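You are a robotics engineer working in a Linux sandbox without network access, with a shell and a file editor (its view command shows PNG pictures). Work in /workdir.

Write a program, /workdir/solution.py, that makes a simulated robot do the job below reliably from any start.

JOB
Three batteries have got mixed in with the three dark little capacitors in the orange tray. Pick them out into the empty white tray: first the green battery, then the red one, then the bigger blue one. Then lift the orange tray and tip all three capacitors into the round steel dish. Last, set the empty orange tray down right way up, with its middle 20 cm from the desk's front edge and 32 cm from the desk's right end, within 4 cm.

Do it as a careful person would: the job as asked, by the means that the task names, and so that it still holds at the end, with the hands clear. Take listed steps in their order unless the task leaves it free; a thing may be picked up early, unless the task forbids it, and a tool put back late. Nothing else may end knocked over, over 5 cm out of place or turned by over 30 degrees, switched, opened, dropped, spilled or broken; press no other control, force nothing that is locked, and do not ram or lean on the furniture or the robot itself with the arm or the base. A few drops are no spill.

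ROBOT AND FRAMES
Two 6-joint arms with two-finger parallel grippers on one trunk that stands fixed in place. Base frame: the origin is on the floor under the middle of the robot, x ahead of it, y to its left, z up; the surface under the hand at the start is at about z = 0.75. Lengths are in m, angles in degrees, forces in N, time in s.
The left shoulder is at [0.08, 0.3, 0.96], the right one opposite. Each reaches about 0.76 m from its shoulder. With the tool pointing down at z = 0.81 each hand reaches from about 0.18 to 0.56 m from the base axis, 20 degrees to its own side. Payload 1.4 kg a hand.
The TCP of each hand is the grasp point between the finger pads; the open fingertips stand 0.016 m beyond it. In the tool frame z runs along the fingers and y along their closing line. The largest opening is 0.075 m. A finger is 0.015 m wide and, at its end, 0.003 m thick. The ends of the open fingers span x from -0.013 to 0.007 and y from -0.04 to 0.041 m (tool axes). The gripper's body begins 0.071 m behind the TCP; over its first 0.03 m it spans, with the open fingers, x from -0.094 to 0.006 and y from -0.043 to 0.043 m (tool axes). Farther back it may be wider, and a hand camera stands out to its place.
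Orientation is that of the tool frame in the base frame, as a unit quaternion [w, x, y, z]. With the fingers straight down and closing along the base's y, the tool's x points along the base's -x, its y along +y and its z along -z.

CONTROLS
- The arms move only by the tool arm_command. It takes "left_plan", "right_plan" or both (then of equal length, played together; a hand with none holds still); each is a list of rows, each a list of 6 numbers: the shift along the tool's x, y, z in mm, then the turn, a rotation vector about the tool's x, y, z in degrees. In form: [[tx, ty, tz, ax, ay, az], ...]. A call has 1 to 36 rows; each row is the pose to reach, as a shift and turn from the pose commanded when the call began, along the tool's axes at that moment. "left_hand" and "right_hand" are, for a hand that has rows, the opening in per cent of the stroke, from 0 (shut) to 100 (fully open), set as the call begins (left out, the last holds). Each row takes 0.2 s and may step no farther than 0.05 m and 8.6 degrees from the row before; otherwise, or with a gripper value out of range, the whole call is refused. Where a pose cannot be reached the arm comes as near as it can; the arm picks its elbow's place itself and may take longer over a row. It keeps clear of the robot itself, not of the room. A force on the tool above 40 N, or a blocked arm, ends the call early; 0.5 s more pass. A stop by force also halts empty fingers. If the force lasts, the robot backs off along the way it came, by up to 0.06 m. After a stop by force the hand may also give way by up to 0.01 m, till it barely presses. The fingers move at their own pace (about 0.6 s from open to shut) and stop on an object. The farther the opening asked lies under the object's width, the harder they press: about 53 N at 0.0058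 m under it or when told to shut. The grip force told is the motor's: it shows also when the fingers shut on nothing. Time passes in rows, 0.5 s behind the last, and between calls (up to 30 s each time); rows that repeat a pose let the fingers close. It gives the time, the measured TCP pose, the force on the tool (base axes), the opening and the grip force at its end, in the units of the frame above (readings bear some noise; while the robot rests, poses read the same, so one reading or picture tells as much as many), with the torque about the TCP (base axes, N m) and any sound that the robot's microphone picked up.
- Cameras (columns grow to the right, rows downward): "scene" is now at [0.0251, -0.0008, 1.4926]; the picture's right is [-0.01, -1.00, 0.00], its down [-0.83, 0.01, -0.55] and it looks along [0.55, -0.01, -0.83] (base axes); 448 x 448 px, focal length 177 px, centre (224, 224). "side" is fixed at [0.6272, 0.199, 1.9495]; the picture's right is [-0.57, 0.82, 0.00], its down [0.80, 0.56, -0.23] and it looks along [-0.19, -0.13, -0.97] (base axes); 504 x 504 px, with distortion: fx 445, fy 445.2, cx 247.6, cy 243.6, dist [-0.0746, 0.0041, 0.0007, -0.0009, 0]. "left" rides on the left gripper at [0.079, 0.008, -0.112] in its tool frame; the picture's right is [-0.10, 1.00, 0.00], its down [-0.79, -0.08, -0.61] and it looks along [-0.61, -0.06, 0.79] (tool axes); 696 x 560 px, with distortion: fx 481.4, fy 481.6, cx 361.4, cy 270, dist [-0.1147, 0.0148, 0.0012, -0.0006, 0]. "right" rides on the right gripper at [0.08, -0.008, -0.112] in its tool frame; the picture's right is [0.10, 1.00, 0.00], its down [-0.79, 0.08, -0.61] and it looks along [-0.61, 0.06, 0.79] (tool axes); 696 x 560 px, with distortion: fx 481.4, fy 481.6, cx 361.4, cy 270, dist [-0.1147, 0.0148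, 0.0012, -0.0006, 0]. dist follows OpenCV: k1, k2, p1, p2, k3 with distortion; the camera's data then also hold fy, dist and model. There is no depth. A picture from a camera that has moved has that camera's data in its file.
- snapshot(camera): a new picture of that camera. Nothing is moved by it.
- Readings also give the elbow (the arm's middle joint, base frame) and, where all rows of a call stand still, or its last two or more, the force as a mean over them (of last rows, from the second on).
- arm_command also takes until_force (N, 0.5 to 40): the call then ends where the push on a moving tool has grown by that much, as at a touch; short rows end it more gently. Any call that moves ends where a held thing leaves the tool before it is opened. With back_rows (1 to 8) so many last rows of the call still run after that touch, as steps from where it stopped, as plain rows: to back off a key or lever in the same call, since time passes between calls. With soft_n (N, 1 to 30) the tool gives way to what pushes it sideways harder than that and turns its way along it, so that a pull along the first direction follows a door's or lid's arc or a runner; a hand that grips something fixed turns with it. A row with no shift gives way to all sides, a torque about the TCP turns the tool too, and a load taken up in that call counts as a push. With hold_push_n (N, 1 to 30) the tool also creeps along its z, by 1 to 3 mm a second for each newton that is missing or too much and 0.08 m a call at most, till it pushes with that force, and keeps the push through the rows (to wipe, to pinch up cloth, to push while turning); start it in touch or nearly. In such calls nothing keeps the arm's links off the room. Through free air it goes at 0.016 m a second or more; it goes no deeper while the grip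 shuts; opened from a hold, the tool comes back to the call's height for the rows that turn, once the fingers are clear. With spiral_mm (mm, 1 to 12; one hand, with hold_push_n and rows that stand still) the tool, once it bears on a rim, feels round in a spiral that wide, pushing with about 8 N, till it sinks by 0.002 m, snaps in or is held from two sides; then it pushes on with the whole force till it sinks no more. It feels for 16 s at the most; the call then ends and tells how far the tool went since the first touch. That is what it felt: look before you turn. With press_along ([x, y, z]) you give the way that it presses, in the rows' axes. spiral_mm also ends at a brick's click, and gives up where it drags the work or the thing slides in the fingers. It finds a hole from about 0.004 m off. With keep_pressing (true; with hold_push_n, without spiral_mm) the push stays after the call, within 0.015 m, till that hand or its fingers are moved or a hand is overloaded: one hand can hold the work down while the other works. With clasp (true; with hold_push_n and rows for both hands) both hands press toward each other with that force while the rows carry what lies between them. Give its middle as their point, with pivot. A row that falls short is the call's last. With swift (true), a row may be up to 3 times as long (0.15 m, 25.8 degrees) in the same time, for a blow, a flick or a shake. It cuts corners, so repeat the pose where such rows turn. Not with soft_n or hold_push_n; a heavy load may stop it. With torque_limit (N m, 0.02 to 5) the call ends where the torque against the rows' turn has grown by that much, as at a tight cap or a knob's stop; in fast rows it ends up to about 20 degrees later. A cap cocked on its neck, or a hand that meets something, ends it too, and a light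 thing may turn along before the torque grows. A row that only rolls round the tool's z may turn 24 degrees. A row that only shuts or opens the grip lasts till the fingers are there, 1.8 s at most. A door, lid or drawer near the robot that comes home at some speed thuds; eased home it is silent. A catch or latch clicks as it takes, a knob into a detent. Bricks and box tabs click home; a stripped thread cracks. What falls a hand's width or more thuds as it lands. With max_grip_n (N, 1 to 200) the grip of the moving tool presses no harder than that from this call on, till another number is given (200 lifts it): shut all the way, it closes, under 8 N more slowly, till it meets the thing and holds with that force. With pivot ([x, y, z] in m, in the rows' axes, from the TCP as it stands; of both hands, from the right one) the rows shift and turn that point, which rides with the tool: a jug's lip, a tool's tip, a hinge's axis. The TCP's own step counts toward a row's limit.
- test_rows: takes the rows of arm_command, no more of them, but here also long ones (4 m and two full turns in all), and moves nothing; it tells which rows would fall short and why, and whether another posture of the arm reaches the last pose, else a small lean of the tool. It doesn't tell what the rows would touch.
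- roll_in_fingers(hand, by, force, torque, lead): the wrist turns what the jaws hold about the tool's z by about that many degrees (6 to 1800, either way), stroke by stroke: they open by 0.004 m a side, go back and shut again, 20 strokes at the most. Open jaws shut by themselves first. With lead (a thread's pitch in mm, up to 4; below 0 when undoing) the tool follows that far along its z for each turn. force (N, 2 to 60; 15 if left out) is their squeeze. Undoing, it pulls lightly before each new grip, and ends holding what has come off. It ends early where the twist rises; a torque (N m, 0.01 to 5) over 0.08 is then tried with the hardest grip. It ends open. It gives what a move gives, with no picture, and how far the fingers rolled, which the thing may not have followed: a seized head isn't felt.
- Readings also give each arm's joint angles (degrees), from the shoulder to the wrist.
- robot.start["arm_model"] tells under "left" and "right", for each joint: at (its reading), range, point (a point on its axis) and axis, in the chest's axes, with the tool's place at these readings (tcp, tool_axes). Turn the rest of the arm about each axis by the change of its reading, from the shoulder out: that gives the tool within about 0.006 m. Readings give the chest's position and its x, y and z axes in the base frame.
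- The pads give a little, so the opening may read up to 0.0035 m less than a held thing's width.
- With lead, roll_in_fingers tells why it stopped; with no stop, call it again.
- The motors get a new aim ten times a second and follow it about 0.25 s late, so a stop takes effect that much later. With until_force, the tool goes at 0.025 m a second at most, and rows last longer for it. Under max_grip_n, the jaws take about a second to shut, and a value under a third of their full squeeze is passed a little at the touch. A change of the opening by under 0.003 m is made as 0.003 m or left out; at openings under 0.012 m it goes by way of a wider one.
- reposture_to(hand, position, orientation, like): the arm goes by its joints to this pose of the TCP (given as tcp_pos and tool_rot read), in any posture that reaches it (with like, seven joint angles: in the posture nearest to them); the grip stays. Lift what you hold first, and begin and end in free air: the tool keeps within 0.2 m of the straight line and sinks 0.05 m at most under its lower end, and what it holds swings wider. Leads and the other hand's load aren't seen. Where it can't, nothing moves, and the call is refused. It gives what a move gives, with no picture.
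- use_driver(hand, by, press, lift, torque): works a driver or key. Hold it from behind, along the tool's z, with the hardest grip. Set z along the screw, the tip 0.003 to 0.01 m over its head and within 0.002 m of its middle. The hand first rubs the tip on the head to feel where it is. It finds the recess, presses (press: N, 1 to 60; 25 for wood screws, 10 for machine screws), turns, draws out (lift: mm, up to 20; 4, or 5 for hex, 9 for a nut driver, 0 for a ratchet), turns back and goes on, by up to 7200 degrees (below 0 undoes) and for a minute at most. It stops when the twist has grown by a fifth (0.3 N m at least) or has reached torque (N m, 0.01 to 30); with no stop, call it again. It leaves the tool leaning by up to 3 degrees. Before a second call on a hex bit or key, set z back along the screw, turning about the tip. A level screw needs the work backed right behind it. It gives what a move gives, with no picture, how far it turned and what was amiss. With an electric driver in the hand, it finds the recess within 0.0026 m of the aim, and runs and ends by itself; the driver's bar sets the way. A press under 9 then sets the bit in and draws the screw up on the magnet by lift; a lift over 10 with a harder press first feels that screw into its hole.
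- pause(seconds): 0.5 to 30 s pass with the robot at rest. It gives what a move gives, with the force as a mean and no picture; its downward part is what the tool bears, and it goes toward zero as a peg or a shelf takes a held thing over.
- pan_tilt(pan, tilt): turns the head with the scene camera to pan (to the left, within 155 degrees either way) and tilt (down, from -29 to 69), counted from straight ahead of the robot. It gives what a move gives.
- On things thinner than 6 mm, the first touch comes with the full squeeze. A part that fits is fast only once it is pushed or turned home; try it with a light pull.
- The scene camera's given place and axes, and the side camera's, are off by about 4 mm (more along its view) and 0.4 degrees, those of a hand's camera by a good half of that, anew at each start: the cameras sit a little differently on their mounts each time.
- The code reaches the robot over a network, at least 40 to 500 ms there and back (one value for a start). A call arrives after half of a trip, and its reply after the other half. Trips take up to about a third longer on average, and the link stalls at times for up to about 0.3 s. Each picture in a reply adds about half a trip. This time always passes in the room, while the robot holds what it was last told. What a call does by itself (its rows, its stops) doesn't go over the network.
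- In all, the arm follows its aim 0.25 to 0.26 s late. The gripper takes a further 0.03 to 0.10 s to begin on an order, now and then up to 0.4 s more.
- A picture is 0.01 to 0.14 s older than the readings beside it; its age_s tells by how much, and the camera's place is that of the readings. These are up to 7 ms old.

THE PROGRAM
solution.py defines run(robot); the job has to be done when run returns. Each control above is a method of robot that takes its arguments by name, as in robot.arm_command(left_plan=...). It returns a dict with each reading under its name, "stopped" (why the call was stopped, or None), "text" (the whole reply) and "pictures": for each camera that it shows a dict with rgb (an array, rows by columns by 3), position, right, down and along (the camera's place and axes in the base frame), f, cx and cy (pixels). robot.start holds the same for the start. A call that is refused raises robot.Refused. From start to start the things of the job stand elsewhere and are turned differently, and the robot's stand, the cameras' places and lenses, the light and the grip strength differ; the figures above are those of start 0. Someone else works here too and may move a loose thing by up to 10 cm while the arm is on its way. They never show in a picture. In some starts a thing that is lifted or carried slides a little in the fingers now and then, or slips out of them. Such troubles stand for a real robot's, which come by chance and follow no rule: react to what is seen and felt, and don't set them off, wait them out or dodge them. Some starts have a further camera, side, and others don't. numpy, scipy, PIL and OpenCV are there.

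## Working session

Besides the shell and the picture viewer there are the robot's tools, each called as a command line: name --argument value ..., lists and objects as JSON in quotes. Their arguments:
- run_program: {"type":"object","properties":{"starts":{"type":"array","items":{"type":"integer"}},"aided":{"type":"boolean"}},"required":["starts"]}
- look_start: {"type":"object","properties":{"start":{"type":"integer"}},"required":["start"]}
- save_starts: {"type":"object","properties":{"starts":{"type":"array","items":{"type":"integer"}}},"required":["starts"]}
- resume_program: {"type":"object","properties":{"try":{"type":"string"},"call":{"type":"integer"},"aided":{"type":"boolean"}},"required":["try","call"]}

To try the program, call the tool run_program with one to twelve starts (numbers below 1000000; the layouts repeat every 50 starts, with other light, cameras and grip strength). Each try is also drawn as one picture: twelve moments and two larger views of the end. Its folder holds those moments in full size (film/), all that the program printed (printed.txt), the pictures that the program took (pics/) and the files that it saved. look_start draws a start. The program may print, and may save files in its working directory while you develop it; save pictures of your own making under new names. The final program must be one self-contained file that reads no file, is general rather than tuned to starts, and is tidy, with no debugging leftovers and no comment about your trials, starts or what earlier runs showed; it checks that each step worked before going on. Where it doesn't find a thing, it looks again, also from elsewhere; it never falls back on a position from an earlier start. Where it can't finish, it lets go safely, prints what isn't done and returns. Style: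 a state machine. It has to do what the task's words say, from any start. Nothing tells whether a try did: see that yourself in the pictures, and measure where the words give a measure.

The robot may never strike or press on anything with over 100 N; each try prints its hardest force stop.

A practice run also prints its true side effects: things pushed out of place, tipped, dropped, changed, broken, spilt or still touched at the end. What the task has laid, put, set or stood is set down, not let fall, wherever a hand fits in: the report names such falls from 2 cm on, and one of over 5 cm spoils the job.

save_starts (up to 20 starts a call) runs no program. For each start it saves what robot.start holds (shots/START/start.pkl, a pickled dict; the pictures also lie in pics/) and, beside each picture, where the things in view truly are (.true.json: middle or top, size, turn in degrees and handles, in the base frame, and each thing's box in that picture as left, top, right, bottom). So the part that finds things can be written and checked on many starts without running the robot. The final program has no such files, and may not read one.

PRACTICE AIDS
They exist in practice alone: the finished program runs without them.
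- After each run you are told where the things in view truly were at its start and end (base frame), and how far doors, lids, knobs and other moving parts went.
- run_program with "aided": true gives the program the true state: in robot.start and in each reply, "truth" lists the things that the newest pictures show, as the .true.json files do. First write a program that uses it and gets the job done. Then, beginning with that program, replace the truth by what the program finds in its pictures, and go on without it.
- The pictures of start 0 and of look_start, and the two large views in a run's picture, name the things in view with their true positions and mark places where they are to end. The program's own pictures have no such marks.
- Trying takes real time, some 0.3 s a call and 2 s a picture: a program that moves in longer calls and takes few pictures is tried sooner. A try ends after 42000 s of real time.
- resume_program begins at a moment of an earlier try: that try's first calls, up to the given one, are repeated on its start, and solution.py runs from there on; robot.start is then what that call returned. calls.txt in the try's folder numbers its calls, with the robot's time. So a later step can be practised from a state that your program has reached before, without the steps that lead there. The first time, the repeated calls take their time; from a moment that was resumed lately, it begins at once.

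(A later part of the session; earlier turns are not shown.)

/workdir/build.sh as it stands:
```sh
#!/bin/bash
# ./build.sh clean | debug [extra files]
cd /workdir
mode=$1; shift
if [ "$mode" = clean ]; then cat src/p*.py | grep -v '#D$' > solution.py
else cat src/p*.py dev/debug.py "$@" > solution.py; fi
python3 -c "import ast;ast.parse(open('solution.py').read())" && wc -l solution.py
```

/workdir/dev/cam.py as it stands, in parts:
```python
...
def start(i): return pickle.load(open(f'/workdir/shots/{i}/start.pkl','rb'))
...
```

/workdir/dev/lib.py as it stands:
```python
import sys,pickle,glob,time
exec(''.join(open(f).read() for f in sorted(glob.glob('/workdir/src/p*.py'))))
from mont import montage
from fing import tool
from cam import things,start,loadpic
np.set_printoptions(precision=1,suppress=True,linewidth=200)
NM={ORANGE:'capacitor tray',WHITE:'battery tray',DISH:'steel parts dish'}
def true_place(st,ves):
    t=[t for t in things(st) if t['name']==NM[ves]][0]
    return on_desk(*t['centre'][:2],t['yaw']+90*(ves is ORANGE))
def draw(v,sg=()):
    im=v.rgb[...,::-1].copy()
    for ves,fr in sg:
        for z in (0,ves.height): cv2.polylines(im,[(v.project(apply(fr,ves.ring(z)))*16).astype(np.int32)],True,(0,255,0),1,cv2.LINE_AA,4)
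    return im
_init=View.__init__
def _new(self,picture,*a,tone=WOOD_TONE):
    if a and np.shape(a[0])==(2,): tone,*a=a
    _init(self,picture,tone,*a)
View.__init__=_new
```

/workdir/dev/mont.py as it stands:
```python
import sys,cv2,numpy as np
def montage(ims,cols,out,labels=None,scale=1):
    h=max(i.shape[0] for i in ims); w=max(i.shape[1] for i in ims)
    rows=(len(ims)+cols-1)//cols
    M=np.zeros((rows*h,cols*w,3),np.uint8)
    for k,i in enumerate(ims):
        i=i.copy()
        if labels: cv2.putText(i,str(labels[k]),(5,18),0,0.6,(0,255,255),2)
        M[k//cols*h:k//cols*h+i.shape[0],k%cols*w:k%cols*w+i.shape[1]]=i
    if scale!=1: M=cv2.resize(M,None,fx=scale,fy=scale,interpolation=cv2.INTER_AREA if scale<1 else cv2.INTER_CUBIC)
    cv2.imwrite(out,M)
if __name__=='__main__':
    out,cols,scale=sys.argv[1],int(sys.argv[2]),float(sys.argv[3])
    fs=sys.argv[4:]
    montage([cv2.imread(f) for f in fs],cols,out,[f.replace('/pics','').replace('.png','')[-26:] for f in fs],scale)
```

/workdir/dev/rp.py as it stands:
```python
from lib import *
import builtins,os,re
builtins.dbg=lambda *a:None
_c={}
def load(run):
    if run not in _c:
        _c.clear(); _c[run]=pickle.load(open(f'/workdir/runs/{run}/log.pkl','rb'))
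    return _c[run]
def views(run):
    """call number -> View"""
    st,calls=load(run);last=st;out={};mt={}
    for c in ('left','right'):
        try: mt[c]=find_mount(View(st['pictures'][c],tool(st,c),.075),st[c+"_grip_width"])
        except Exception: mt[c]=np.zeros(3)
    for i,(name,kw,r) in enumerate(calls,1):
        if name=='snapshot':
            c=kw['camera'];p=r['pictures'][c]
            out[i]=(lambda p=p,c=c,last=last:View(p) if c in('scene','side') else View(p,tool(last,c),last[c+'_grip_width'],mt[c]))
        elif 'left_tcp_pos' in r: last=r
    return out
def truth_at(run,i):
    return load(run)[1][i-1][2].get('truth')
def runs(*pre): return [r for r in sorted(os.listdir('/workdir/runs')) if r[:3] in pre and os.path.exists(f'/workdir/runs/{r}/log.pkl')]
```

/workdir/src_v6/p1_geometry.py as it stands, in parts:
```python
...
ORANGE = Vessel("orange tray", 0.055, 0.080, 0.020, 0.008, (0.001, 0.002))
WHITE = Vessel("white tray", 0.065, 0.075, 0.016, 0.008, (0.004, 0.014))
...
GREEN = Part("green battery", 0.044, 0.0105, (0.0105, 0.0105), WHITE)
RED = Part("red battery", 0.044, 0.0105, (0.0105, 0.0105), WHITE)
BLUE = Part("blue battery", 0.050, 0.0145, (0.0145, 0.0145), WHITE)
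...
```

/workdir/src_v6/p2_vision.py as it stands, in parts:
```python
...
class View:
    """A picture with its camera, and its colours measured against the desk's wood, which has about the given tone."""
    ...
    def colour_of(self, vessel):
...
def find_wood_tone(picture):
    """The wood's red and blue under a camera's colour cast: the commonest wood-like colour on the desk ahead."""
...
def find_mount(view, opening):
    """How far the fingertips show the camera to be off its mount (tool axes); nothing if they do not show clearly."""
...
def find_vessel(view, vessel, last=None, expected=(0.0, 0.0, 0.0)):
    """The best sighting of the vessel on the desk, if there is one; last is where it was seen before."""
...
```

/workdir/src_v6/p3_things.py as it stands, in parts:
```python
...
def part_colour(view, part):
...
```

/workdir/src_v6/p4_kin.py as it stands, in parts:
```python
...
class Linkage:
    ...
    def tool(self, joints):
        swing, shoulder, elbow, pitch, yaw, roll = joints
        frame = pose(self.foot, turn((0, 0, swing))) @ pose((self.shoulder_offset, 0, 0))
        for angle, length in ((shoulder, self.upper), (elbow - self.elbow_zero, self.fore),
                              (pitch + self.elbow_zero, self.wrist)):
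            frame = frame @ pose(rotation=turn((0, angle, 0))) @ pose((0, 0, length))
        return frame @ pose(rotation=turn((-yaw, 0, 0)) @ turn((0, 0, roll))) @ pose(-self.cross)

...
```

run_program --starts '[184,185,186,187,188,189,190,191,192,193,194,195]' --aided false

```text
start 184: the program ran to its end; ended at 243 s after 133 calls; force stops 0; side effects: none; picture: runs/045_start184/film.png
truly, at the start (base frame, m): small battery middle [0.505, 0.14, 0.759], turned 0.0 degrees; battery tray middle [0.523, 0.386, 0.758], turned -81.0 degrees; small battery middle [0.505, 0.1, 0.759], turned 0.0 degrees; aa battery middle [0.505, 0.06, 0.761], turned 0.0 degrees; capacitor tray middle [0.52, 0.1, 0.76], turned -90.0 degrees; steel parts dish middle [0.522, -0.098, 0.771], turned 90.0 degrees; capacitor middle [0.555, 0.149, 0.759], turned -90.0 degrees; capacitor middle [0.558, 0.109, 0.758], turned -90.0 degrees; capacitor middle [0.555, 0.064, 0.76], turned -90.0 degrees; bare desk strip top [0.48, -0.03, 0.75], turned -90.0 degrees; power resistor middle [0.686, -0.408, 0.758], turned -84.0 degrees; blown fuse middle [0.732, -0.304, 0.757], turned -88.0 degrees; parts tray middle [0.735, -0.37, 0.758], turned -92.0 degrees; power resistor middle [0.73, -0.41, 0.758], turned -89.0 degrees; precision screwdriver middle [0.723, -0.521, 0.756], turned -6.0 degrees; plastic jug middle [0.584, 0.637, 0.818], turned -10.0 degrees
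truly, at the end (base frame, m): small battery middle [0.516, 0.42, 0.759], turned -1.0 degrees; battery tray middle [0.524, 0.386, 0.758], turned -81.0 degrees; small battery middle [0.516, 0.386, 0.759], turned -1.0 degrees; aa battery middle [0.512, 0.355, 0.761], turned -1.0 degrees; capacitor tray middle [0.542, -0.284, 0.76], turned -89.0 degrees; steel parts dish middle [0.522, -0.098, 0.771], turned 90.0 degrees; capacitor middle [0.491, -0.14, 0.783], turned 97.0 degrees; capacitor middle [0.554, -0.055, 0.768], turned 151.0 degrees; capacitor middle [0.494, -0.064, 0.77], turned 73.0 degrees; bare desk strip top [0.48, -0.03, 0.75], turned -90.0 degrees; plastic jug middle [0.584, 0.637, 0.818], turned -10.0 degrees
The job is done.

start 185: the program ran to its end; ended at 245 s after 134 calls; force stops 0; side effects: none; picture: runs/045_start185/film.png
truly, at the start (base frame, m): small battery middle [0.555, 0.14, 0.759], turned 0.0 degrees; battery tray middle [0.552, 0.339, 0.758], turned -133.0 degrees; small battery middle [0.555, 0.1, 0.759], turned 0.0 degrees; aa battery middle [0.555, 0.06, 0.761], turned 0.0 degrees; capacitor tray middle [0.57, 0.1, 0.76], turned -90.0 degrees; steel parts dish middle [0.548, -0.081, 0.771], turned 7.0 degrees; capacitor middle [0.605, 0.149, 0.759], turned -90.0 degrees; capacitor middle [0.605, 0.064, 0.76], turned -90.0 degrees; bare desk strip top [0.53, -0.03, 0.75], turned -90.0 degrees; power resistor middle [0.736, -0.408, 0.758], turned -84.0 degrees; blown fuse middle [0.782, -0.304, 0.757], turned -88.0 degrees; parts tray middle [0.785, -0.37, 0.758], turned -92.0 degrees; power resistor middle [0.78, -0.41, 0.758], turned -89.0 degrees; plastic jug middle [0.634, 0.637, 0.818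], turned -10.0 degrees; computer power button middle [0.705, 0.497, 1.121], slid to -0.0 (shut 0.0, open 0.002); precision screwdriver middle [0.773, -0.521, 0.756], turned -6.0 degrees
truly, at the end (base frame, m): small battery middle [0.547, 0.373, 0.759], turned -1.0 degrees; battery tray middle [0.552, 0.339, 0.758], turned -133.0 degrees; small battery middle [0.544, 0.337, 0.759], turned -2.0 degrees; aa battery middle [0.554, 0.298, 0.761], turned -1.0 degrees; capacitor tray middle [0.61, -0.3, 0.76], turned -137.0 degrees; steel parts dish middle [0.518, -0.177, 0.771], turned 6.0 degrees; capacitor middle [0.508, -0.185, 0.769], turned 85.0 degrees; capacitor middle [0.482, -0.143, 0.779], turned 18.0 degrees; capacitor middle [0.504, -0.139, 0.77], turned -143.0 degrees; bare desk strip top [0.53, -0.03, 0.75], turned -90.0 degrees
truly, parts that move: computer power button slides from 0 (shut) to 2 (open) mm: -0 at the start, -0 to -0 on the way, -0 at the end
The job is done.

start 186: the program crashed; ended at 0 s after 0 calls; force stops 0; side effects: none; picture: runs/045_start186/film.png
truly, at the start (base frame, m): small battery middle [0.505, 0.14, 0.759], turned 0.0 degrees; battery tray middle [0.507, 0.327, 0.758], turned 50.0 degrees; small battery middle [0.505, 0.1, 0.759], turned 0.0 degrees; aa battery middle [0.505, 0.06, 0.761], turned 0.0 degrees; capacitor tray middle [0.52, 0.1, 0.76], turned -90.0 degrees; steel parts dish middle [0.472, -0.097, 0.771], turned -15.0 degrees; capacitor middle [0.555, 0.149, 0.759], turned -90.0 degrees; capacitor middle [0.558, 0.109, 0.758], turned -90.0 degrees; capacitor middle [0.555, 0.064, 0.76], turned -90.0 degrees; bare desk strip top [0.48, -0.03, 0.75], turned -90.0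 degrees; glass fuse middle [0.692, -0.302, 0.757], turned -98.0 degrees; power resistor middle [0.686, -0.408, 0.758], turned -84.0 degrees; blown fuse middle [0.732, -0.304, 0.757], turned -88.0 degrees; parts tray middle [0.735, -0.37, 0.758], turned -92.0 degrees; power resistor middle [0.73, -0.41, 0.758], turned -89.0 degrees; plastic jug middle [0.584, 0.637, 0.818], turned -10.0 degrees
truly, at the end (base frame, m): small battery middle [0.505, 0.14, 0.759], turned 0.0 degrees; battery tray middle [0.507, 0.327, 0.758], turned 50.0 degrees; small battery middle [0.505, 0.1, 0.759], turned 0.0 degrees; aa battery middle [0.505, 0.06, 0.761], turned 0.0 degrees; capacitor tray middle [0.52, 0.1, 0.76], turned -90.0 degrees; steel parts dish middle [0.472, -0.097, 0.771], turned -15.0 degrees; capacitor middle [0.555, 0.149, 0.759], turned -90.0 degrees; capacitor middle [0.558, 0.109, 0.758], turned -90.0 degrees; capacitor middle [0.555, 0.064, 0.76], turned -90.0 degrees; bare desk strip top [0.48, -0.03, 0.75], turned -90.0 degrees; glass fuse middle [0.692, -0.302, 0.757], turned -98.0 degrees; power resistor middle [0.686, -0.408, 0.758], turned -84.0 degrees; blown fuse middle [0.732, -0.304, 0.757], turned -88.0 degrees; parts tray middle [0.735, -0.37, 0.758], turned -92.0 degrees; power resistor middle [0.73, -0.41, 0.758], turned -89.0 degrees; plastic jug middle [0.584, 0.637, 0.818], turned -10.0 degrees
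Traceback (most recent call last):
  File "solution.py", line 1684, in run
    job = Job(robot)
  File "solution.py", line 1272, in __init__
    self.left, self.right = Arm(robot, "left"), Arm(robot, "right")
                            ~~~^^^^^^^^^^^^^^^
  File "solution.py", line 1132, in __init__
    self.tone = find_wood_tone(robot.start["pictures"][side])
                ~~~~~~~~~~~~~~^^^^^^^^^^^^^^^^^^^^^^^^^^^^^^^
  File "solution.py", line 286, in find_wood_tone
    pixels = pixels[(abs(view.on_plane(pixels, np.eye(4), DESK_Z)[:, :2] - (0.65, 0)) < (0.22, 0.42)).all(1)]
                         ~~~~~~~~~~~~~^^^^^^^^^^^^^^^^^^^^^^^^^^^
  File "solution.py", line 231, in on_plane
    rays = self.rays(pixels) @ frame[:3, :3]
           ~~~~~~~~~^^^^^^^^
  File "solution.py", line 224, in rays
    flat = cv2.undistortPoints(np.asarray(pixels, float).reshape(-1, 1, 2), self.matrix, self.dist)[:, 0]
           ~~~~~~~~~~~~~~~~~~~^^^^^^^^^^^^^^^^^^^^^^^^^^^^^^^^^^^^^^^^^^^^^^^^^^^^^^^^^^^^^^^^^^^^^
cv2.error: OpenCV(4.12.0) /io/opencv/modules/calib3d/src/undistort.dispatch.cpp:347: error: (-215:Assertion failed) CV_IS_MAT(_src) && CV_IS_MAT(_dst) && (_src->rows == 1 || _src->cols == 1) && (_dst->rows == 1 || _dst->cols == 1) && _src->cols + _src->rows - 1 == _dst->rows + _dst->cols - 1 && (CV_MAT_TYPE(_src->type) == CV_32FC2 || CV_MAT_TYPE(_src->type) == CV_64FC2) && (CV_MAT_TYPE(_dst->type) == CV_32FC2 || CV_MAT_TYPE(_dst->type) == CV_64FC2) in function 'cvUndistortPointsInternal'

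start 187: the program ran to its end; ended at 296 s after 190 calls; force stops 0; side effects: none; picture: runs/045_start187/film.png
truly, at the start (base frame, m): small battery middle [0.505, 0.19, 0.759], turned 0.0 degrees; battery tray middle [0.515, 0.399, 0.758], turned -118.0 degrees; small battery middle [0.505, 0.15, 0.759], turned 0.0 degrees; aa battery middle [0.505, 0.11, 0.761], turned 0.0 degrees; capacitor tray middle [0.52, 0.15, 0.76], turned -90.0 degrees; steel parts dish middle [0.48, -0.04, 0.771], turned -18.0 degrees; capacitor middle [0.555, 0.199, 0.759], turned -90.0 degrees; capacitor middle [0.555, 0.114, 0.76], turned -90.0 degrees; bare desk strip top [0.48, 0.02, 0.75], turned -90.0 degrees; power resistor middle [0.686, -0.358, 0.758], turned -84.0 degrees; glass fuse middle [0.692, -0.252, 0.757], turned -98.0 degrees; power resistor middle [0.73, -0.36, 0.758], turned -89.0 degrees; blown fuse middle [0.732, -0.254, 0.757], turned -88.0 degrees; parts tray middle [0.735, -0.32, 0.758], turned -92.0 degrees; precision screwdriver middle [0.723, -0.471, 0.756], turned -6.0 degrees; precision screwdriver middle [0.733, -0.504, 0.756], turned 3.0 degrees
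truly, at the end (base frame, m): small battery middle [0.507, 0.429, 0.759], turned 6.0 degrees; battery tray middle [0.515, 0.399, 0.758], turned -118.0 degrees; small battery middle [0.51, 0.401, 0.759], turned 5.0 degrees; aa battery middle [0.518, 0.368, 0.761], turned 5.0 degrees; capacitor tray middle [0.551, -0.233, 0.76], turned 102.0 degrees; steel parts dish middle [0.48, -0.04, 0.771], turned -18.0 degrees; capacitor middle [0.459, 0.002, 0.769], turned 14.0 degrees; capacitor middle [0.488, -0.016, 0.768], turned 117.0 degrees; capacitor middle [0.435, -0.019, 0.786], turned 34.0 degrees; bare desk strip top [0.48, 0.02, 0.75], turned -90.0 degrees
truly, parts that move: computer power button slides from 0 (shut) to 2 (open) mm: -0 at the start, -0 to -0 on the way, -0 at the end
Trouble: the left arm was stopped in row 16 (left hand): the held thing left the tool; the commanded pose is now the measured one
The job is done.

start 188: the program ran to its end; ended at 235 s after 144 calls; force stops 0; side effects: none; picture: runs/045_start188/film.png
truly, at the start (base frame, m): small battery middle [0.555, 0.24, 0.759], turned 0.0 degrees; battery tray middle [0.585, 0.408, 0.758], turned 6.0 degrees; small battery middle [0.555, 0.2, 0.759], turned 0.0 degrees; aa battery middle [0.555, 0.16, 0.761], turned 0.0 degrees; capacitor tray middle [0.57, 0.2, 0.76], turned -90.0 degrees; steel parts dish middle [0.484, 0.011, 0.771], turned -85.0 degrees; capacitor middle [0.605, 0.249, 0.759], turned -90.0 degrees; capacitor middle [0.608, 0.209, 0.758], turned -90.0 degrees; capacitor middle [0.605, 0.164, 0.76], turned -90.0 degrees; bare desk strip top [0.53, 0.07, 0.75], turned -90.0 degrees; power resistor middle [0.736, -0.308, 0.758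], turned -84.0 degrees; glass fuse middle [0.742, -0.202, 0.757], turned -98.0 degrees; precision screwdriver middle [0.773, -0.421, 0.756], turned -6.0 degrees; power resistor middle [0.78, -0.31, 0.758], turned -89.0 degrees; parts tray middle [0.785, -0.27, 0.758], turned -92.0 degrees; precision screwdriver middle [0.783, -0.454, 0.756], turned 3.0 degrees
truly, at the end (base frame, m): small battery middle [0.577, 0.444, 0.759], turned 2.0 degrees; battery tray middle [0.585, 0.408, 0.758], turned 6.0 degrees; small battery middle [0.579, 0.411, 0.759], turned 2.0 degrees; aa battery middle [0.573, 0.379, 0.761], turned 2.0 degrees; capacitor tray middle [0.597, -0.201, 0.76], turned -94.0 degrees; steel parts dish middle [0.484, 0.011, 0.771], turned -85.0 degrees; capacitor middle [0.468, 0.052, 0.769], turned 149.0 degrees; capacitor middle [0.52, -0.011, 0.768], turned -176.0 degrees; capacitor middle [0.499, 0.033, 0.77], turned 86.0 degrees; bare desk strip top [0.53, 0.07, 0.75], turned -90.0 degrees
Trouble: the orange tray has been moved
The job is done.

start 189: the program ran to its end; ended at 197 s after 142 calls; force stops 0; side effects: none; picture: runs/045_start189/film.png
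truly, at the start (base frame, m): small battery middle [0.555, 0.19, 0.759], turned 0.0 degrees; battery tray middle [0.567, 0.365, 0.758], turned -172.0 degrees; small battery middle [0.555, 0.15, 0.759], turned 0.0 degrees; aa battery middle [0.555, 0.11, 0.761], turned 0.0 degrees; capacitor tray middle [0.57, 0.15, 0.76], turned -90.0 degrees; steel parts dish middle [0.531, -0.039, 0.771], turned 110.0 degrees; capacitor middle [0.605, 0.199, 0.759], turned -90.0 degrees; capacitor middle [0.608, 0.159, 0.758], turned -90.0 degrees; capacitor middle [0.605, 0.114, 0.76], turned -90.0 degrees; bare desk strip top [0.53, 0.02, 0.75], turned -90.0 degrees; power resistor middle [0.736, -0.358, 0.758], turned -84.0 degrees; glass fuse middle [0.742, -0.252, 0.757], turned -98.0 degrees; power resistor middle [0.78, -0.36, 0.758], turned -89.0 degrees; blown fuse middle [0.782, -0.254, 0.757], turned -88.0 degrees; parts tray middle [0.785, -0.32, 0.758], turned -92.0 degrees; precision screwdriver middle [0.773, -0.471, 0.756], turned -6.0 degrees
truly, at the end (base frame, m): small battery middle [0.558, 0.401, 0.759], turned 1.0 degrees; battery tray middle [0.567, 0.365, 0.758], turned -172.0 degrees; small battery middle [0.563, 0.369, 0.759], turned 1.0 degrees; aa battery middle [0.559, 0.33, 0.761], turned 1.0 degrees; capacitor tray middle [0.629, -0.247, 0.76], turned -123.0 degrees; steel parts dish middle [0.495, -0.116, 0.771], turned 108.0 degrees; capacitor middle [0.519, -0.139, 0.769], turned 87.0 degrees; capacitor middle [0.536, -0.098, 0.768], turned 180.0 degrees; capacitor middle [0.49, -0.157, 0.77], turned -153.0 degrees; bare desk strip top [0.53, 0.02, 0.75], turned -90.0 degrees
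The job is done.

start 190: the program ran to its end; ended at 394 s after 214 calls; force stops 0; side effects: none; picture: runs/045_start190/film.png
truly, at the start (base frame, m): small battery middle [0.555, 0.24, 0.759], turned 0.0 degrees; battery tray middle [0.578, 0.4, 0.758], turned -171.0 degrees; small battery middle [0.555, 0.2, 0.759], turned 0.0 degrees; aa battery middle [0.555, 0.16, 0.761], turned 0.0 degrees; capacitor tray middle [0.57, 0.2, 0.76], turned -90.0 degrees; steel parts dish middle [0.557, 0.018, 0.771], turned 0.0 degrees; capacitor middle [0.605, 0.249, 0.759], turned -90.0 degrees; capacitor middle [0.608, 0.209, 0.758], turned -90.0 degrees; capacitor middle [0.605, 0.164, 0.76], turned -90.0 degrees; bare desk strip top [0.53, 0.07, 0.75], turned -90.0 degrees; power resistor middle [0.736, -0.308, 0.758], turned -84.0 degrees; glass fuse middle [0.742, -0.202, 0.757], turned -98.0 degrees; precision screwdriver middle [0.773, -0.421, 0.756], turned -6.0 degrees; power resistor middle [0.78, -0.31, 0.758], turned -89.0 degrees; case screw middle [0.752, 0.158, 0.756], turned 50.0 degrees; parts tray middle [0.785, -0.27, 0.758], turned -92.0 degrees
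truly, at the end (base frame, m): small battery middle [0.572, 0.434, 0.759], turned -3.0 degrees; battery tray middle [0.578, 0.4, 0.758], turned -171.0 degrees; small battery middle [0.571, 0.399, 0.759], turned -3.0 degrees; aa battery middle [0.568, 0.368, 0.761], turned -2.0 degrees; capacitor tray middle [0.601, -0.184, 0.76], turned -88.0 degrees; steel parts dish middle [0.557, 0.018, 0.771], turned -1.0 degrees; capacitor middle [0.542, 0.011, 0.769], turned -23.0 degrees; capacitor middle [0.548, -0.025, 0.768], turned 66.0 degrees; capacitor middle [0.527, 0.002, 0.77], turned 136.0 degrees; bare desk strip top [0.53, 0.07, 0.75], turned -90.0 degrees
truly, parts that move: computer power button slides from 0 (shut) to 2 (open) mm: -0 at the start, -0 to -0 on the way, -0 at the end
Trouble: the left arm was stopped in row 8 (left hand): the held thing left the tool; the commanded pose is now the measured one
Trouble: the left arm was stopped in row 5 (left hand): the held thing left the tool; the commanded pose is now the measured one
Not done: tipping all the capacitors into the dish

start 191: the program ran to its end; ended at 149 s after 104 calls; force stops 0; side effects: none; picture: runs/045_start191/film.png
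truly, at the start (base frame, m): small battery middle [0.455, 0.24, 0.759], turned 0.0 degrees; battery tray middle [0.473, 0.463, 0.758], turned -80.0 degrees; small battery middle [0.455, 0.2, 0.759], turned 0.0 degrees; aa battery middle [0.455, 0.16, 0.761], turned 0.0 degrees; capacitor tray middle [0.47, 0.2, 0.76], turned -90.0 degrees; steel parts dish middle [0.472, 0.003, 0.771], turned 10.0 degrees; capacitor middle [0.505, 0.249, 0.759], turned -90.0 degrees; capacitor middle [0.505, 0.164, 0.76], turned -90.0 degrees; bare desk strip top [0.43, 0.07, 0.75], turned -90.0 degrees; power resistor middle [0.636, -0.308, 0.758], turned -84.0 degrees; glass fuse middle [0.642, -0.202, 0.757], turned -98.0 degrees; precision screwdriver middle [0.673, -0.421, 0.756], turned -6.0 degrees; power resistor middle [0.68, -0.31, 0.758], turned -89.0 degrees; parts tray middle [0.685, -0.27, 0.758], turned -92.0 degrees; blown fuse middle [0.682, -0.204, 0.757], turned -88.0 degrees; precision screwdriver middle [0.683, -0.454, 0.756], turned 3.0 degrees
truly, at the end (base frame, m): small battery middle [0.471, 0.496, 0.759], turned 0.0 degrees; battery tray middle [0.473, 0.463, 0.758], turned -80.0 degrees; small battery middle [0.468, 0.465, 0.759], turned 0.0 degrees; aa battery middle [0.461, 0.432, 0.761], turned 0.0 degrees; capacitor tray middle [0.487, -0.176, 0.76], turned -78.0 degrees; steel parts dish middle [0.472, 0.003, 0.771], turned 10.0 degrees; capacitor middle [0.446, 0.051, 0.769], turned -148.0 degrees; capacitor middle [0.463, 0.034, 0.768], turned -17.0 degrees; capacitor middle [0.509, 0.012, 0.77], turned 177.0 degrees; bare desk strip top [0.43, 0.07, 0.75], turned -90.0 degrees; plastic jug middle [0.534, 0.737, 0.818], turned -10.0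 degrees
The job is done.

start 192: the program ran to its end; ended at 263 s after 165 calls; force stops 0; side effects: none; picture: runs/045_start192/film.png
truly, at the start (base frame, m): small battery middle [0.505, 0.14, 0.759], turned 0.0 degrees; battery tray middle [0.517, 0.264, 0.758], turned 90.0 degrees; small battery middle [0.505, 0.1, 0.759], turned 0.0 degrees; aa battery middle [0.505, 0.06, 0.761], turned 0.0 degrees; capacitor tray middle [0.52, 0.1, 0.76], turned -90.0 degrees; steel parts dish middle [0.448, -0.093, 0.771], turned 172.0 degrees; capacitor middle [0.555, 0.149, 0.759], turned -90.0 degrees; capacitor middle [0.555, 0.064, 0.76], turned -90.0 degrees; bare desk strip top [0.48, -0.03, 0.75], turned -90.0 degrees; power resistor middle [0.686, -0.408, 0.758], turned -84.0 degrees; parts tray middle [0.735, -0.37, 0.758], turned -92.0 degrees; power resistor middle [0.73, -0.41, 0.758], turned -89.0 degrees; precision screwdriver middle [0.723, -0.521, 0.756], turned -6.0 degrees; plastic jug middle [0.584, 0.637, 0.818], turned -10.0 degrees; computer power button middle [0.655, 0.497, 1.121], slid to -0.0 (shut 0.0, open 0.002); case screw middle [0.702, 0.058, 0.756], turned 50.0 degrees
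truly, at the end (base frame, m): small battery middle [0.512, 0.295, 0.759], turned -2.0 degrees; battery tray middle [0.517, 0.264, 0.758], turned 91.0 degrees; small battery middle [0.511, 0.263, 0.759], turned -3.0 degrees; aa battery middle [0.504, 0.231, 0.761], turned -2.0 degrees; capacitor tray middle [0.557, -0.292, 0.76], turned -90.0 degrees; steel parts dish middle [0.439, -0.145, 0.771], turned 174.0 degrees; capacitor middle [0.439, -0.165, 0.769], turned -113.0 degrees; capacitor middle [0.477, -0.187, 0.768], turned 50.0 degrees; capacitor middle [0.419, -0.154, 0.77], turned 79.0 degrees; bare desk strip top [0.48, -0.03, 0.75], turned -90.0 degrees; plastic jug middle [0.584, 0.637, 0.818], turned -10.0 degrees
truly, parts that move: computer power button slides from 0 (shut) to 2 (open) mm: -0 at the start, -0 to -0 on the way, -0 at the end
Trouble: the place for the hand does not stay put
The job is done.

start 193: the program ran to its end; ended at 191 s after 130 calls; force stops 0; side effects: none; picture: runs/045_start193/film.png
truly, at the start (base frame, m): small battery middle [0.455, 0.19, 0.759], turned 0.0 degrees; battery tray middle [0.463, 0.368, 0.758], turned 4.0 degrees; small battery middle [0.455, 0.15, 0.759], turned 0.0 degrees; aa battery middle [0.455, 0.11, 0.761], turned 0.0 degrees; capacitor tray middle [0.47, 0.15, 0.76], turned -90.0 degrees; steel parts dish middle [0.468, -0.052, 0.771], turned -177.0 degrees; capacitor middle [0.505, 0.199, 0.759], turned -90.0 degrees; capacitor middle [0.505, 0.114, 0.76], turned -90.0 degrees; bare desk strip top [0.43, 0.02, 0.75], turned -90.0 degrees; power resistor middle [0.636, -0.358, 0.758], turned -84.0 degrees; glass fuse middle [0.642, -0.252, 0.757],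 turned -98.0 degrees; power resistor middle [0.68, -0.36, 0.758], turned -89.0 degrees; blown fuse middle [0.682, -0.254, 0.757], turned -88.0 degrees; parts tray middle [0.685, -0.32, 0.758], turned -92.0 degrees; precision screwdriver middle [0.673, -0.471, 0.756], turned -6.0 degrees; glass fuse middle [0.722, -0.255, 0.757], turned -78.0 degrees
truly, at the end (base frame, m): small battery middle [0.459, 0.399, 0.759], turned -4.0 degrees; battery tray middle [0.463, 0.368, 0.758], turned 4.0 degrees; small battery middle [0.459, 0.366, 0.759], turned -4.0 degrees; aa battery middle [0.453, 0.32, 0.761], turned -3.0 degrees; capacitor tray middle [0.497, -0.237, 0.76], turned -90.0 degrees; steel parts dish middle [0.468, -0.052, 0.771], turned -177.0 degrees; capacitor middle [0.457, -0.019, 0.769], turned -168.0 degrees; capacitor middle [0.459, -0.025, 0.768], turned 11.0 degrees; capacitor middle [0.492, -0.016, 0.77], turned -42.0 degrees; bare desk strip top [0.43, 0.02, 0.75], turned -90.0 degrees; plastic jug middle [0.534, 0.687, 0.818], turned -10.0 degrees; computer power button middle [0.605, 0.547, 1.121], slid to -0.0 (shut 0.0, open 0.002)
truly, parts that move: computer power button slides from 0 (shut) to 2 (open) mm: -0 at the start, -0 to -0 on the way, -0 at the end
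The job is done.

start 194: the program ran to its end; ended at 242 s after 135 calls; force stops 0; side effects: none; picture: runs/045_start194/film.png
truly, at the start (base frame, m): small battery middle [0.505, 0.19, 0.759], turned 0.0 degrees; battery tray middle [0.505, 0.354, 0.758], turned -42.0 degrees; small battery middle [0.505, 0.15, 0.759], turned 0.0 degrees; aa battery middle [0.505, 0.11, 0.761], turned 0.0 degrees; capacitor tray middle [0.52, 0.15, 0.76], turned -90.0 degrees; steel parts dish middle [0.537, -0.026, 0.771], turned 176.0 degrees; capacitor middle [0.555, 0.199, 0.759], turned -90.0 degrees; capacitor middle [0.555, 0.114, 0.76], turned -90.0 degrees; bare desk strip top [0.48, 0.02, 0.75], turned -90.0 degrees; power resistor middle [0.686, -0.358, 0.758], turned -84.0 degrees; glass fuse middle [0.692, -0.252, 0.757], turned -98.0 degrees; power resistor middle [0.73, -0.36, 0.758], turned -89.0 degrees; blown fuse middle [0.732, -0.254, 0.757], turned -88.0 degrees; parts tray middle [0.735, -0.32, 0.758], turned -92.0 degrees; precision screwdriver middle [0.723, -0.471, 0.756], turned -6.0 degrees; case screw middle [0.702, 0.108, 0.756], turned 50.0 degrees
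truly, at the end (base frame, m): small battery middle [0.512, 0.388, 0.759], turned 1.0 degrees; battery tray middle [0.505, 0.354, 0.758], turned -42.0 degrees; small battery middle [0.498, 0.354, 0.759], turned 1.0 degrees; aa battery middle [0.495, 0.32, 0.761], turned 1.0 degrees; capacitor tray middle [0.553, -0.239, 0.76], turned -87.0 degrees; steel parts dish middle [0.537, -0.026, 0.771], turned 176.0 degrees; capacitor middle [0.509, 0.011, 0.769], turned -151.0 degrees; capacitor middle [0.495, -0.009, 0.768], turned 10.0 degrees; capacitor middle [0.56, 0.019, 0.77], turned -22.0 degrees; bare desk strip top [0.48, 0.02, 0.75], turned -90.0 degrees
The job is done.

start 195: the program ran to its end; ended at 208 s after 131 calls; force stops 0; side effects: none; picture: runs/045_start195/film.png
truly, at the start (base frame, m): small battery middle [0.505, 0.19, 0.759], turned 0.0 degrees; battery tray middle [0.547, 0.383, 0.758], turned 1.0 degrees; small battery middle [0.505, 0.15, 0.759], turned 0.0 degrees; aa battery middle [0.505, 0.11, 0.761], turned 0.0 degrees; capacitor tray middle [0.52, 0.15, 0.76], turned -90.0 degrees; steel parts dish middle [0.5, -0.065, 0.771], turned -1.0 degrees; capacitor middle [0.555, 0.199, 0.759], turned -90.0 degrees; capacitor middle [0.555, 0.114, 0.76], turned -90.0 degrees; bare desk strip top [0.48, 0.02, 0.75], turned -90.0 degrees; power resistor middle [0.686, -0.358, 0.758], turned -84.0 degrees; glass fuse middle [0.692, -0.252, 0.757], turned -98.0 degrees; power resistor middle [0.73, -0.36, 0.758], turned -89.0 degrees; blown fuse middle [0.732, -0.254, 0.757], turned -88.0 degrees; parts tray middle [0.735, -0.32, 0.758], turned -92.0 degrees; precision screwdriver middle [0.723, -0.471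, 0.756], turned -6.0 degrees; precision screwdriver middle [0.733, -0.504, 0.756], turned 3.0 degrees
truly, at the end (base frame, m): small battery middle [0.541, 0.416, 0.759], turned 2.0 degrees; battery tray middle [0.548, 0.383, 0.758], turned 1.0 degrees; small battery middle [0.546, 0.383, 0.759], turned 1.0 degrees; aa battery middle [0.542, 0.351, 0.761], turned 2.0 degrees; capacitor tray middle [0.555, -0.244, 0.76], turned 178.0 degrees; steel parts dish middle [0.504, -0.074, 0.771], turned 5.0 degrees; capacitor middle [0.481, -0.025, 0.769], turned -156.0 degrees; capacitor middle [0.486, -0.061, 0.768], turned -135.0 degrees; capacitor middle [0.543, -0.074, 0.786], turned 1.0 degrees; bare desk strip top [0.48, 0.02, 0.75], turned -90.0 degrees
The job is done.
```

```bash
cd /workdir/dev; R=../runs/045_start186/pics; ls $R; python3 mont.py m1.png 3 0.7 $R/000_left.png $R/000_right.png $R/000_scene.png; python3 - <<'E'
import cv2,numpy as np,glob
for c in ('left','right','scene'):
    a=cv2.imread(f'../runs/045_start186/pics/000_{c}.png')[...,::-1]; print(c,np.percentile(a[...,1],(10,50,90,99,100)))
for c in ('left','right','scene'):
    P=np.array([np.percentile(cv2.imread(f)[...,1],(50,90,99)) for f in glob.glob(f'../shots/*/pics/000_{c}.png')]); print(c,len(P),np.percentile(P,(0,2,10,50,100),axis=0).T.round().tolist())
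E
```

```text
000_left.json
000_left.png
000_right.json
000_right.png
000_scene.json
000_scene.png
000_side.json
000_side.png
left [ 0. 12. 23. 39. 50.]
right [ 25. 127. 175. 185. 248.]
scene [ 25.  69. 173. 226. 255.]
left 120 [[36.0, 47.0, 58.0, 105.0, 139.0], [133.0, 143.0, 151.0, 169.0, 235.0], [171.0, 193.0, 203.0, 226.0, 255.0]]
right 120 [[60.0, 64.0, 71.0, 132.0, 165.0], [153.0, 154.0, 164.0, 180.0, 219.0], [158.0, 164.0, 174.0, 192.0, 225.0]]
scene 120 [[55.0, 58.0, 61.0, 76.0, 102.0], [145.0, 146.0, 158.0, 175.0, 227.0], [186.0, 198.0, 206.0, 226.0, 255.0]]
```

View /workdir/dev/m1.png

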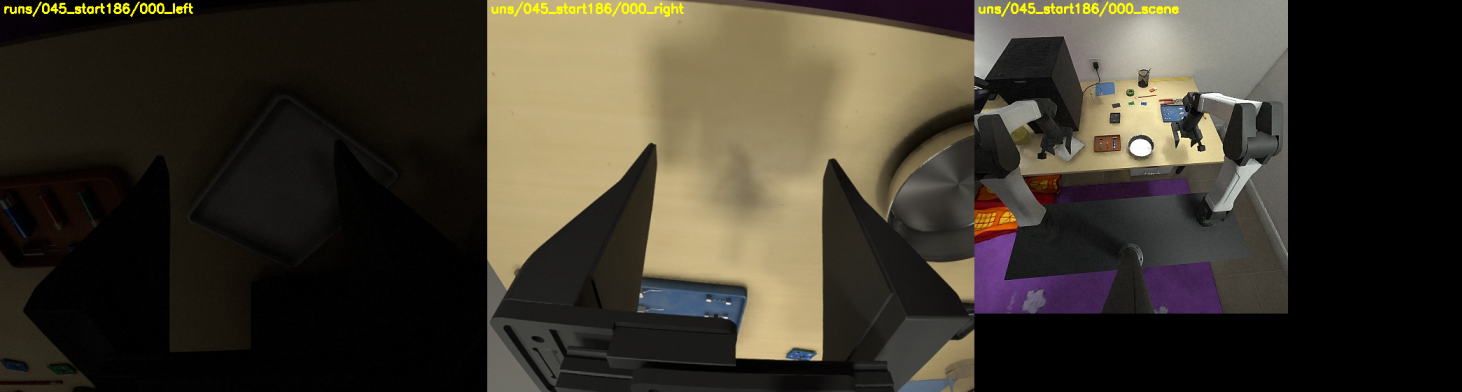

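```bash
cd /workdir/dev; cat > t15.py <<'E'
import cv2,numpy as np,glob
fs=[f for f in glob.glob('../runs/*/pics/*.png')+glob.glob('../shots/*/pics/*.png') if 'side' not in f]
P=np.array([np.percentile(cv2.imread(f,cv2.IMREAD_REDUCED_COLOR_4)[...,1],(90,99)) for f in fs])
print(len(fs))
for i in P[:,1].argsort()[:8]: print(fs[i],P[i])
for i in P[:,0].argsort()[:5]: print(fs[i],P[i])
E
time python3 t15.py
cat > x_dark.py <<'E'
def experiment(robot):
    def level(p): return np.percentile(np.asarray(p['rgb'])[...,1],(50,90,99))
    print('start',level(robot.start['pictures']['left']))
    for i in range(3): print(level(robot.snapshot(camera='left')['pictures']['left']))
    for step in ([0,-40,0,0,0,0],[0,-40,0,0,0,0],[0,-40,0,0,0,0],[0,-40,-20,0,0,0]):
        robot.arm_command(left_plan=[step]*2); print(level(robot.snapshot(camera='left')['pictures']['left']))
E
cd ..; ./build.sh debug dev/x_dark.py
```

```text
9822
../runs/045_start186/pics/000_left.png [23. 39.]
../runs/032_start118/pics/120_left.png [ 97. 126.]
../runs/041_start158/pics/023_left.png [ 96. 129.]
../runs/038_start16/pics/285_right.png [ 74. 129.]
../runs/038_start16/pics/275_right.png [ 96. 132.]
../runs/038_start16/pics/201_right.png [106. 132.]
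../runs/041_start158/pics/108_left.png [ 99. 133.]
../runs/041_start158/pics/000_left.png [102. 133.]
../runs/045_start186/pics/000_left.png [23. 39.]
../runs/038_start16/pics/285_right.png [ 74. 129.]
../runs/038_start16/pics/436_right.png [ 78. 135.]
../runs/023_start17/pics/139_right.png [ 85. 141.]
../runs/032_start111/pics/142_right.png [ 87. 139.]
1798 solution.py
real	2m19.510s
user	2m7.005s
sys	0m3.924s
```

run_program --starts '[186]' --aided true

```text
start 186: the program ran to its end; ended at 5 s after 11 calls; force stops 0; side effects: none; picture: runs/046_start186/film.png
truly, at the start (base frame, m): small battery middle [0.505, 0.14, 0.759], turned 0.0 degrees; battery tray middle [0.507, 0.327, 0.758], turned 50.0 degrees; small battery middle [0.505, 0.1, 0.759], turned 0.0 degrees; aa battery middle [0.505, 0.06, 0.761], turned 0.0 degrees; capacitor tray middle [0.52, 0.1, 0.76], turned -90.0 degrees; steel parts dish middle [0.472, -0.097, 0.771], turned -15.0 degrees; capacitor middle [0.555, 0.149, 0.759], turned -90.0 degrees; capacitor middle [0.558, 0.109, 0.758], turned -90.0 degrees; capacitor middle [0.555, 0.064, 0.76], turned -90.0 degrees; bare desk strip top [0.48, -0.03, 0.75], turned -90.0 degrees; glass fuse middle [0.692, -0.302, 0.757], turned -98.0 degrees; power resistor middle [0.686, -0.408, 0.758], turned -84.0 degrees; blown fuse middle [0.732, -0.304, 0.757], turned -88.0 degrees; parts tray middle [0.735, -0.37, 0.758], turned -92.0 degrees; power resistor middle [0.73, -0.41, 0.758], turned -89.0 degrees; plastic jug middle [0.584, 0.637, 0.818], turned -10.0 degrees
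truly, at the end (base frame, m): small battery middle [0.505, 0.14, 0.759], turned 0.0 degrees; battery tray middle [0.507, 0.327, 0.758], turned 50.0 degrees; small battery middle [0.505, 0.1, 0.759], turned 0.0 degrees; aa battery middle [0.505, 0.06, 0.761], turned 0.0 degrees; capacitor tray middle [0.52, 0.1, 0.76], turned -90.0 degrees; steel parts dish middle [0.472, -0.097, 0.771], turned -15.0 degrees; capacitor middle [0.555, 0.149, 0.759], turned -90.0 degrees; capacitor middle [0.558, 0.109, 0.758], turned -90.0 degrees; capacitor middle [0.555, 0.064, 0.76], turned -90.0 degrees; bare desk strip top [0.48, -0.03, 0.75], turned -90.0 degrees; glass fuse middle [0.692, -0.302, 0.757], turned -98.0 degrees; power resistor middle [0.686, -0.408, 0.758], turned -84.0 degrees; case screw middle [0.702, 0.058, 0.756], turned 50.0 degrees; blown fuse middle [0.732, -0.304, 0.757], turned -88.0 degrees; case screw middle [0.716, 0.047, 0.756], turned -50.0 degrees; parts tray middle [0.735, -0.37, 0.758], turned -92.0 degrees
start [12. 23. 39.]
[ 8. 18. 32.]
[ 9. 20. 35.]
[11. 22. 38.]
[11. 23. 38.]
[12. 26. 39.]
[12. 27. 39.]
[11. 28. 38.]
```

```bash
cd /workdir/dev; cat > t16.py <<'E'
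from rp import *
st,calls=load('046_start186'); p=dict(calls[-1][2]['pictures']['left']); rd=calls[-2][2]
ref=start(36)['pictures']['left']
tiles=[]
for g in (1.0,0.75):
    a=np.asarray(p['rgb']).astype(np.float32); a=cv2.GaussianBlur(a,(0,0),.8); a=200*(a/np.percentile(a.max(2),99))**g
    q=dict(p,rgb=a.clip(0,255).astype(np.uint8)); tone=find_wood_tone(q); v=View(q,tone,tool(rd,'left'),.075)
    m=np.zeros_like(q['rgb']); m[v.wood]=(90,160,190); m[v.colour_of(ORANGE)]=(0,90,255); m[v.colour_of(WHITE)]=(220,220,220)
    for part,c in ((GREEN,(0,200,0)),(RED,(0,0,160)),(BLUE,(255,0,0))): m[part_colour(v,part)&v.free]=c
    s=find_vessel(v,ORANGE); print(g,np.array(tone)*100,np.array(v.tone)*100,s and (s.score,s.level[:2,3]*1e3),find_mount(v,.075)*1e3)
    tiles.append(np.hstack([q['rgb'][:380,:,::-1],m[:380]]))
cv2.imwrite('m1.png',np.vstack(tiles))
E
./py t16.py
```

```text
1.0 [ 15. -39.] [ 15.5 -41.3] (np.float64(0.9220171265461465), array([521.4,  99.5])) [0. 0. 0.]
0.75 [ 11. -30.] [ 12.2 -32.9] (np.float64(0.9285906452976671), array([522.8,  99.2])) [0. 0. 0.]
```

```bash
cd /workdir && ls && cat build.sh && wc -l src/* && cat dev/x_dark.py && cat dev/t16.py
```

```text
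build.sh
dev
pics
runs
shots
solution.py
src
src_v1
src_v2
src_v3
src_v4
src_v5
src_v6
start0
#!/bin/bash
# ./build.sh clean | debug [extra files]
cd /workdir
mode=$1; shift
if [ "$mode" = clean ]; then cat src/p*.py | grep -v '#D$' > solution.py
else cat src/p*.py dev/debug.py "$@" > solution.py; fi
python3 -c "import ast;ast.parse(open('solution.py').read())" && wc -l solution.py
  167 src/p1_geometry.py
  310 src/p2_vision.py
  269 src/p3_things.py
  156 src/p4_kin.py
  219 src/p5_plan.py
  144 src/p6_arm.py
  466 src/p7_job.py
 1731 total
def experiment(robot):
    def level(p): return np.percentile(np.asarray(p['rgb'])[...,1],(50,90,99))
    print('start',level(robot.start['pictures']['left']))
    for i in range(3): print(level(robot.snapshot(camera='left')['pictures']['left']))
    for step in ([0,-40,0,0,0,0],[0,-40,0,0,0,0],[0,-40,0,0,0,0],[0,-40,-20,0,0,0]):
        robot.arm_command(left_plan=[step]*2); print(level(robot.snapshot(camera='left')['pictures']['left']))
from rp import *
st,calls=load('046_start186'); p=dict(calls[-1][2]['pictures']['left']); rd=calls[-2][2]
ref=start(36)['pictures']['left']
tiles=[]
for g in (1.0,0.75):
    a=np.asarray(p['rgb']).astype(np.float32); a=cv2.GaussianBlur(a,(0,0),.8); a=200*(a/np.percentile(a.max(2),99))**g
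    q=dict(p,rgb=a.clip(0,255).astype(np.uint8)); tone=find_wood_tone(q); v=View(q,tone,tool(rd,'left'),.075)
    m=np.zeros_like(q['rgb']); m[v.wood]=(90,160,190); m[v.colour_of(ORANGE)]=(0,90,255); m[v.colour_of(WHITE)]=(220,220,220)
    for part,c in ((GREEN,(0,200,0)),(RED,(0,0,160)),(BLUE,(255,0,0))): m[part_colour(v,part)&v.free]=c
    s=find_vessel(v,ORANGE); print(g,np.array(tone)*100,np.array(v.tone)*100,s and (s.score,s.level[:2,3]*1e3),find_mount(v,.075)*1e3)
    tiles.append(np.hstack([q['rgb'][:380,:,::-1],m[:380]]))
cv2.imwrite('m1.png',np.vstack(tiles))
```

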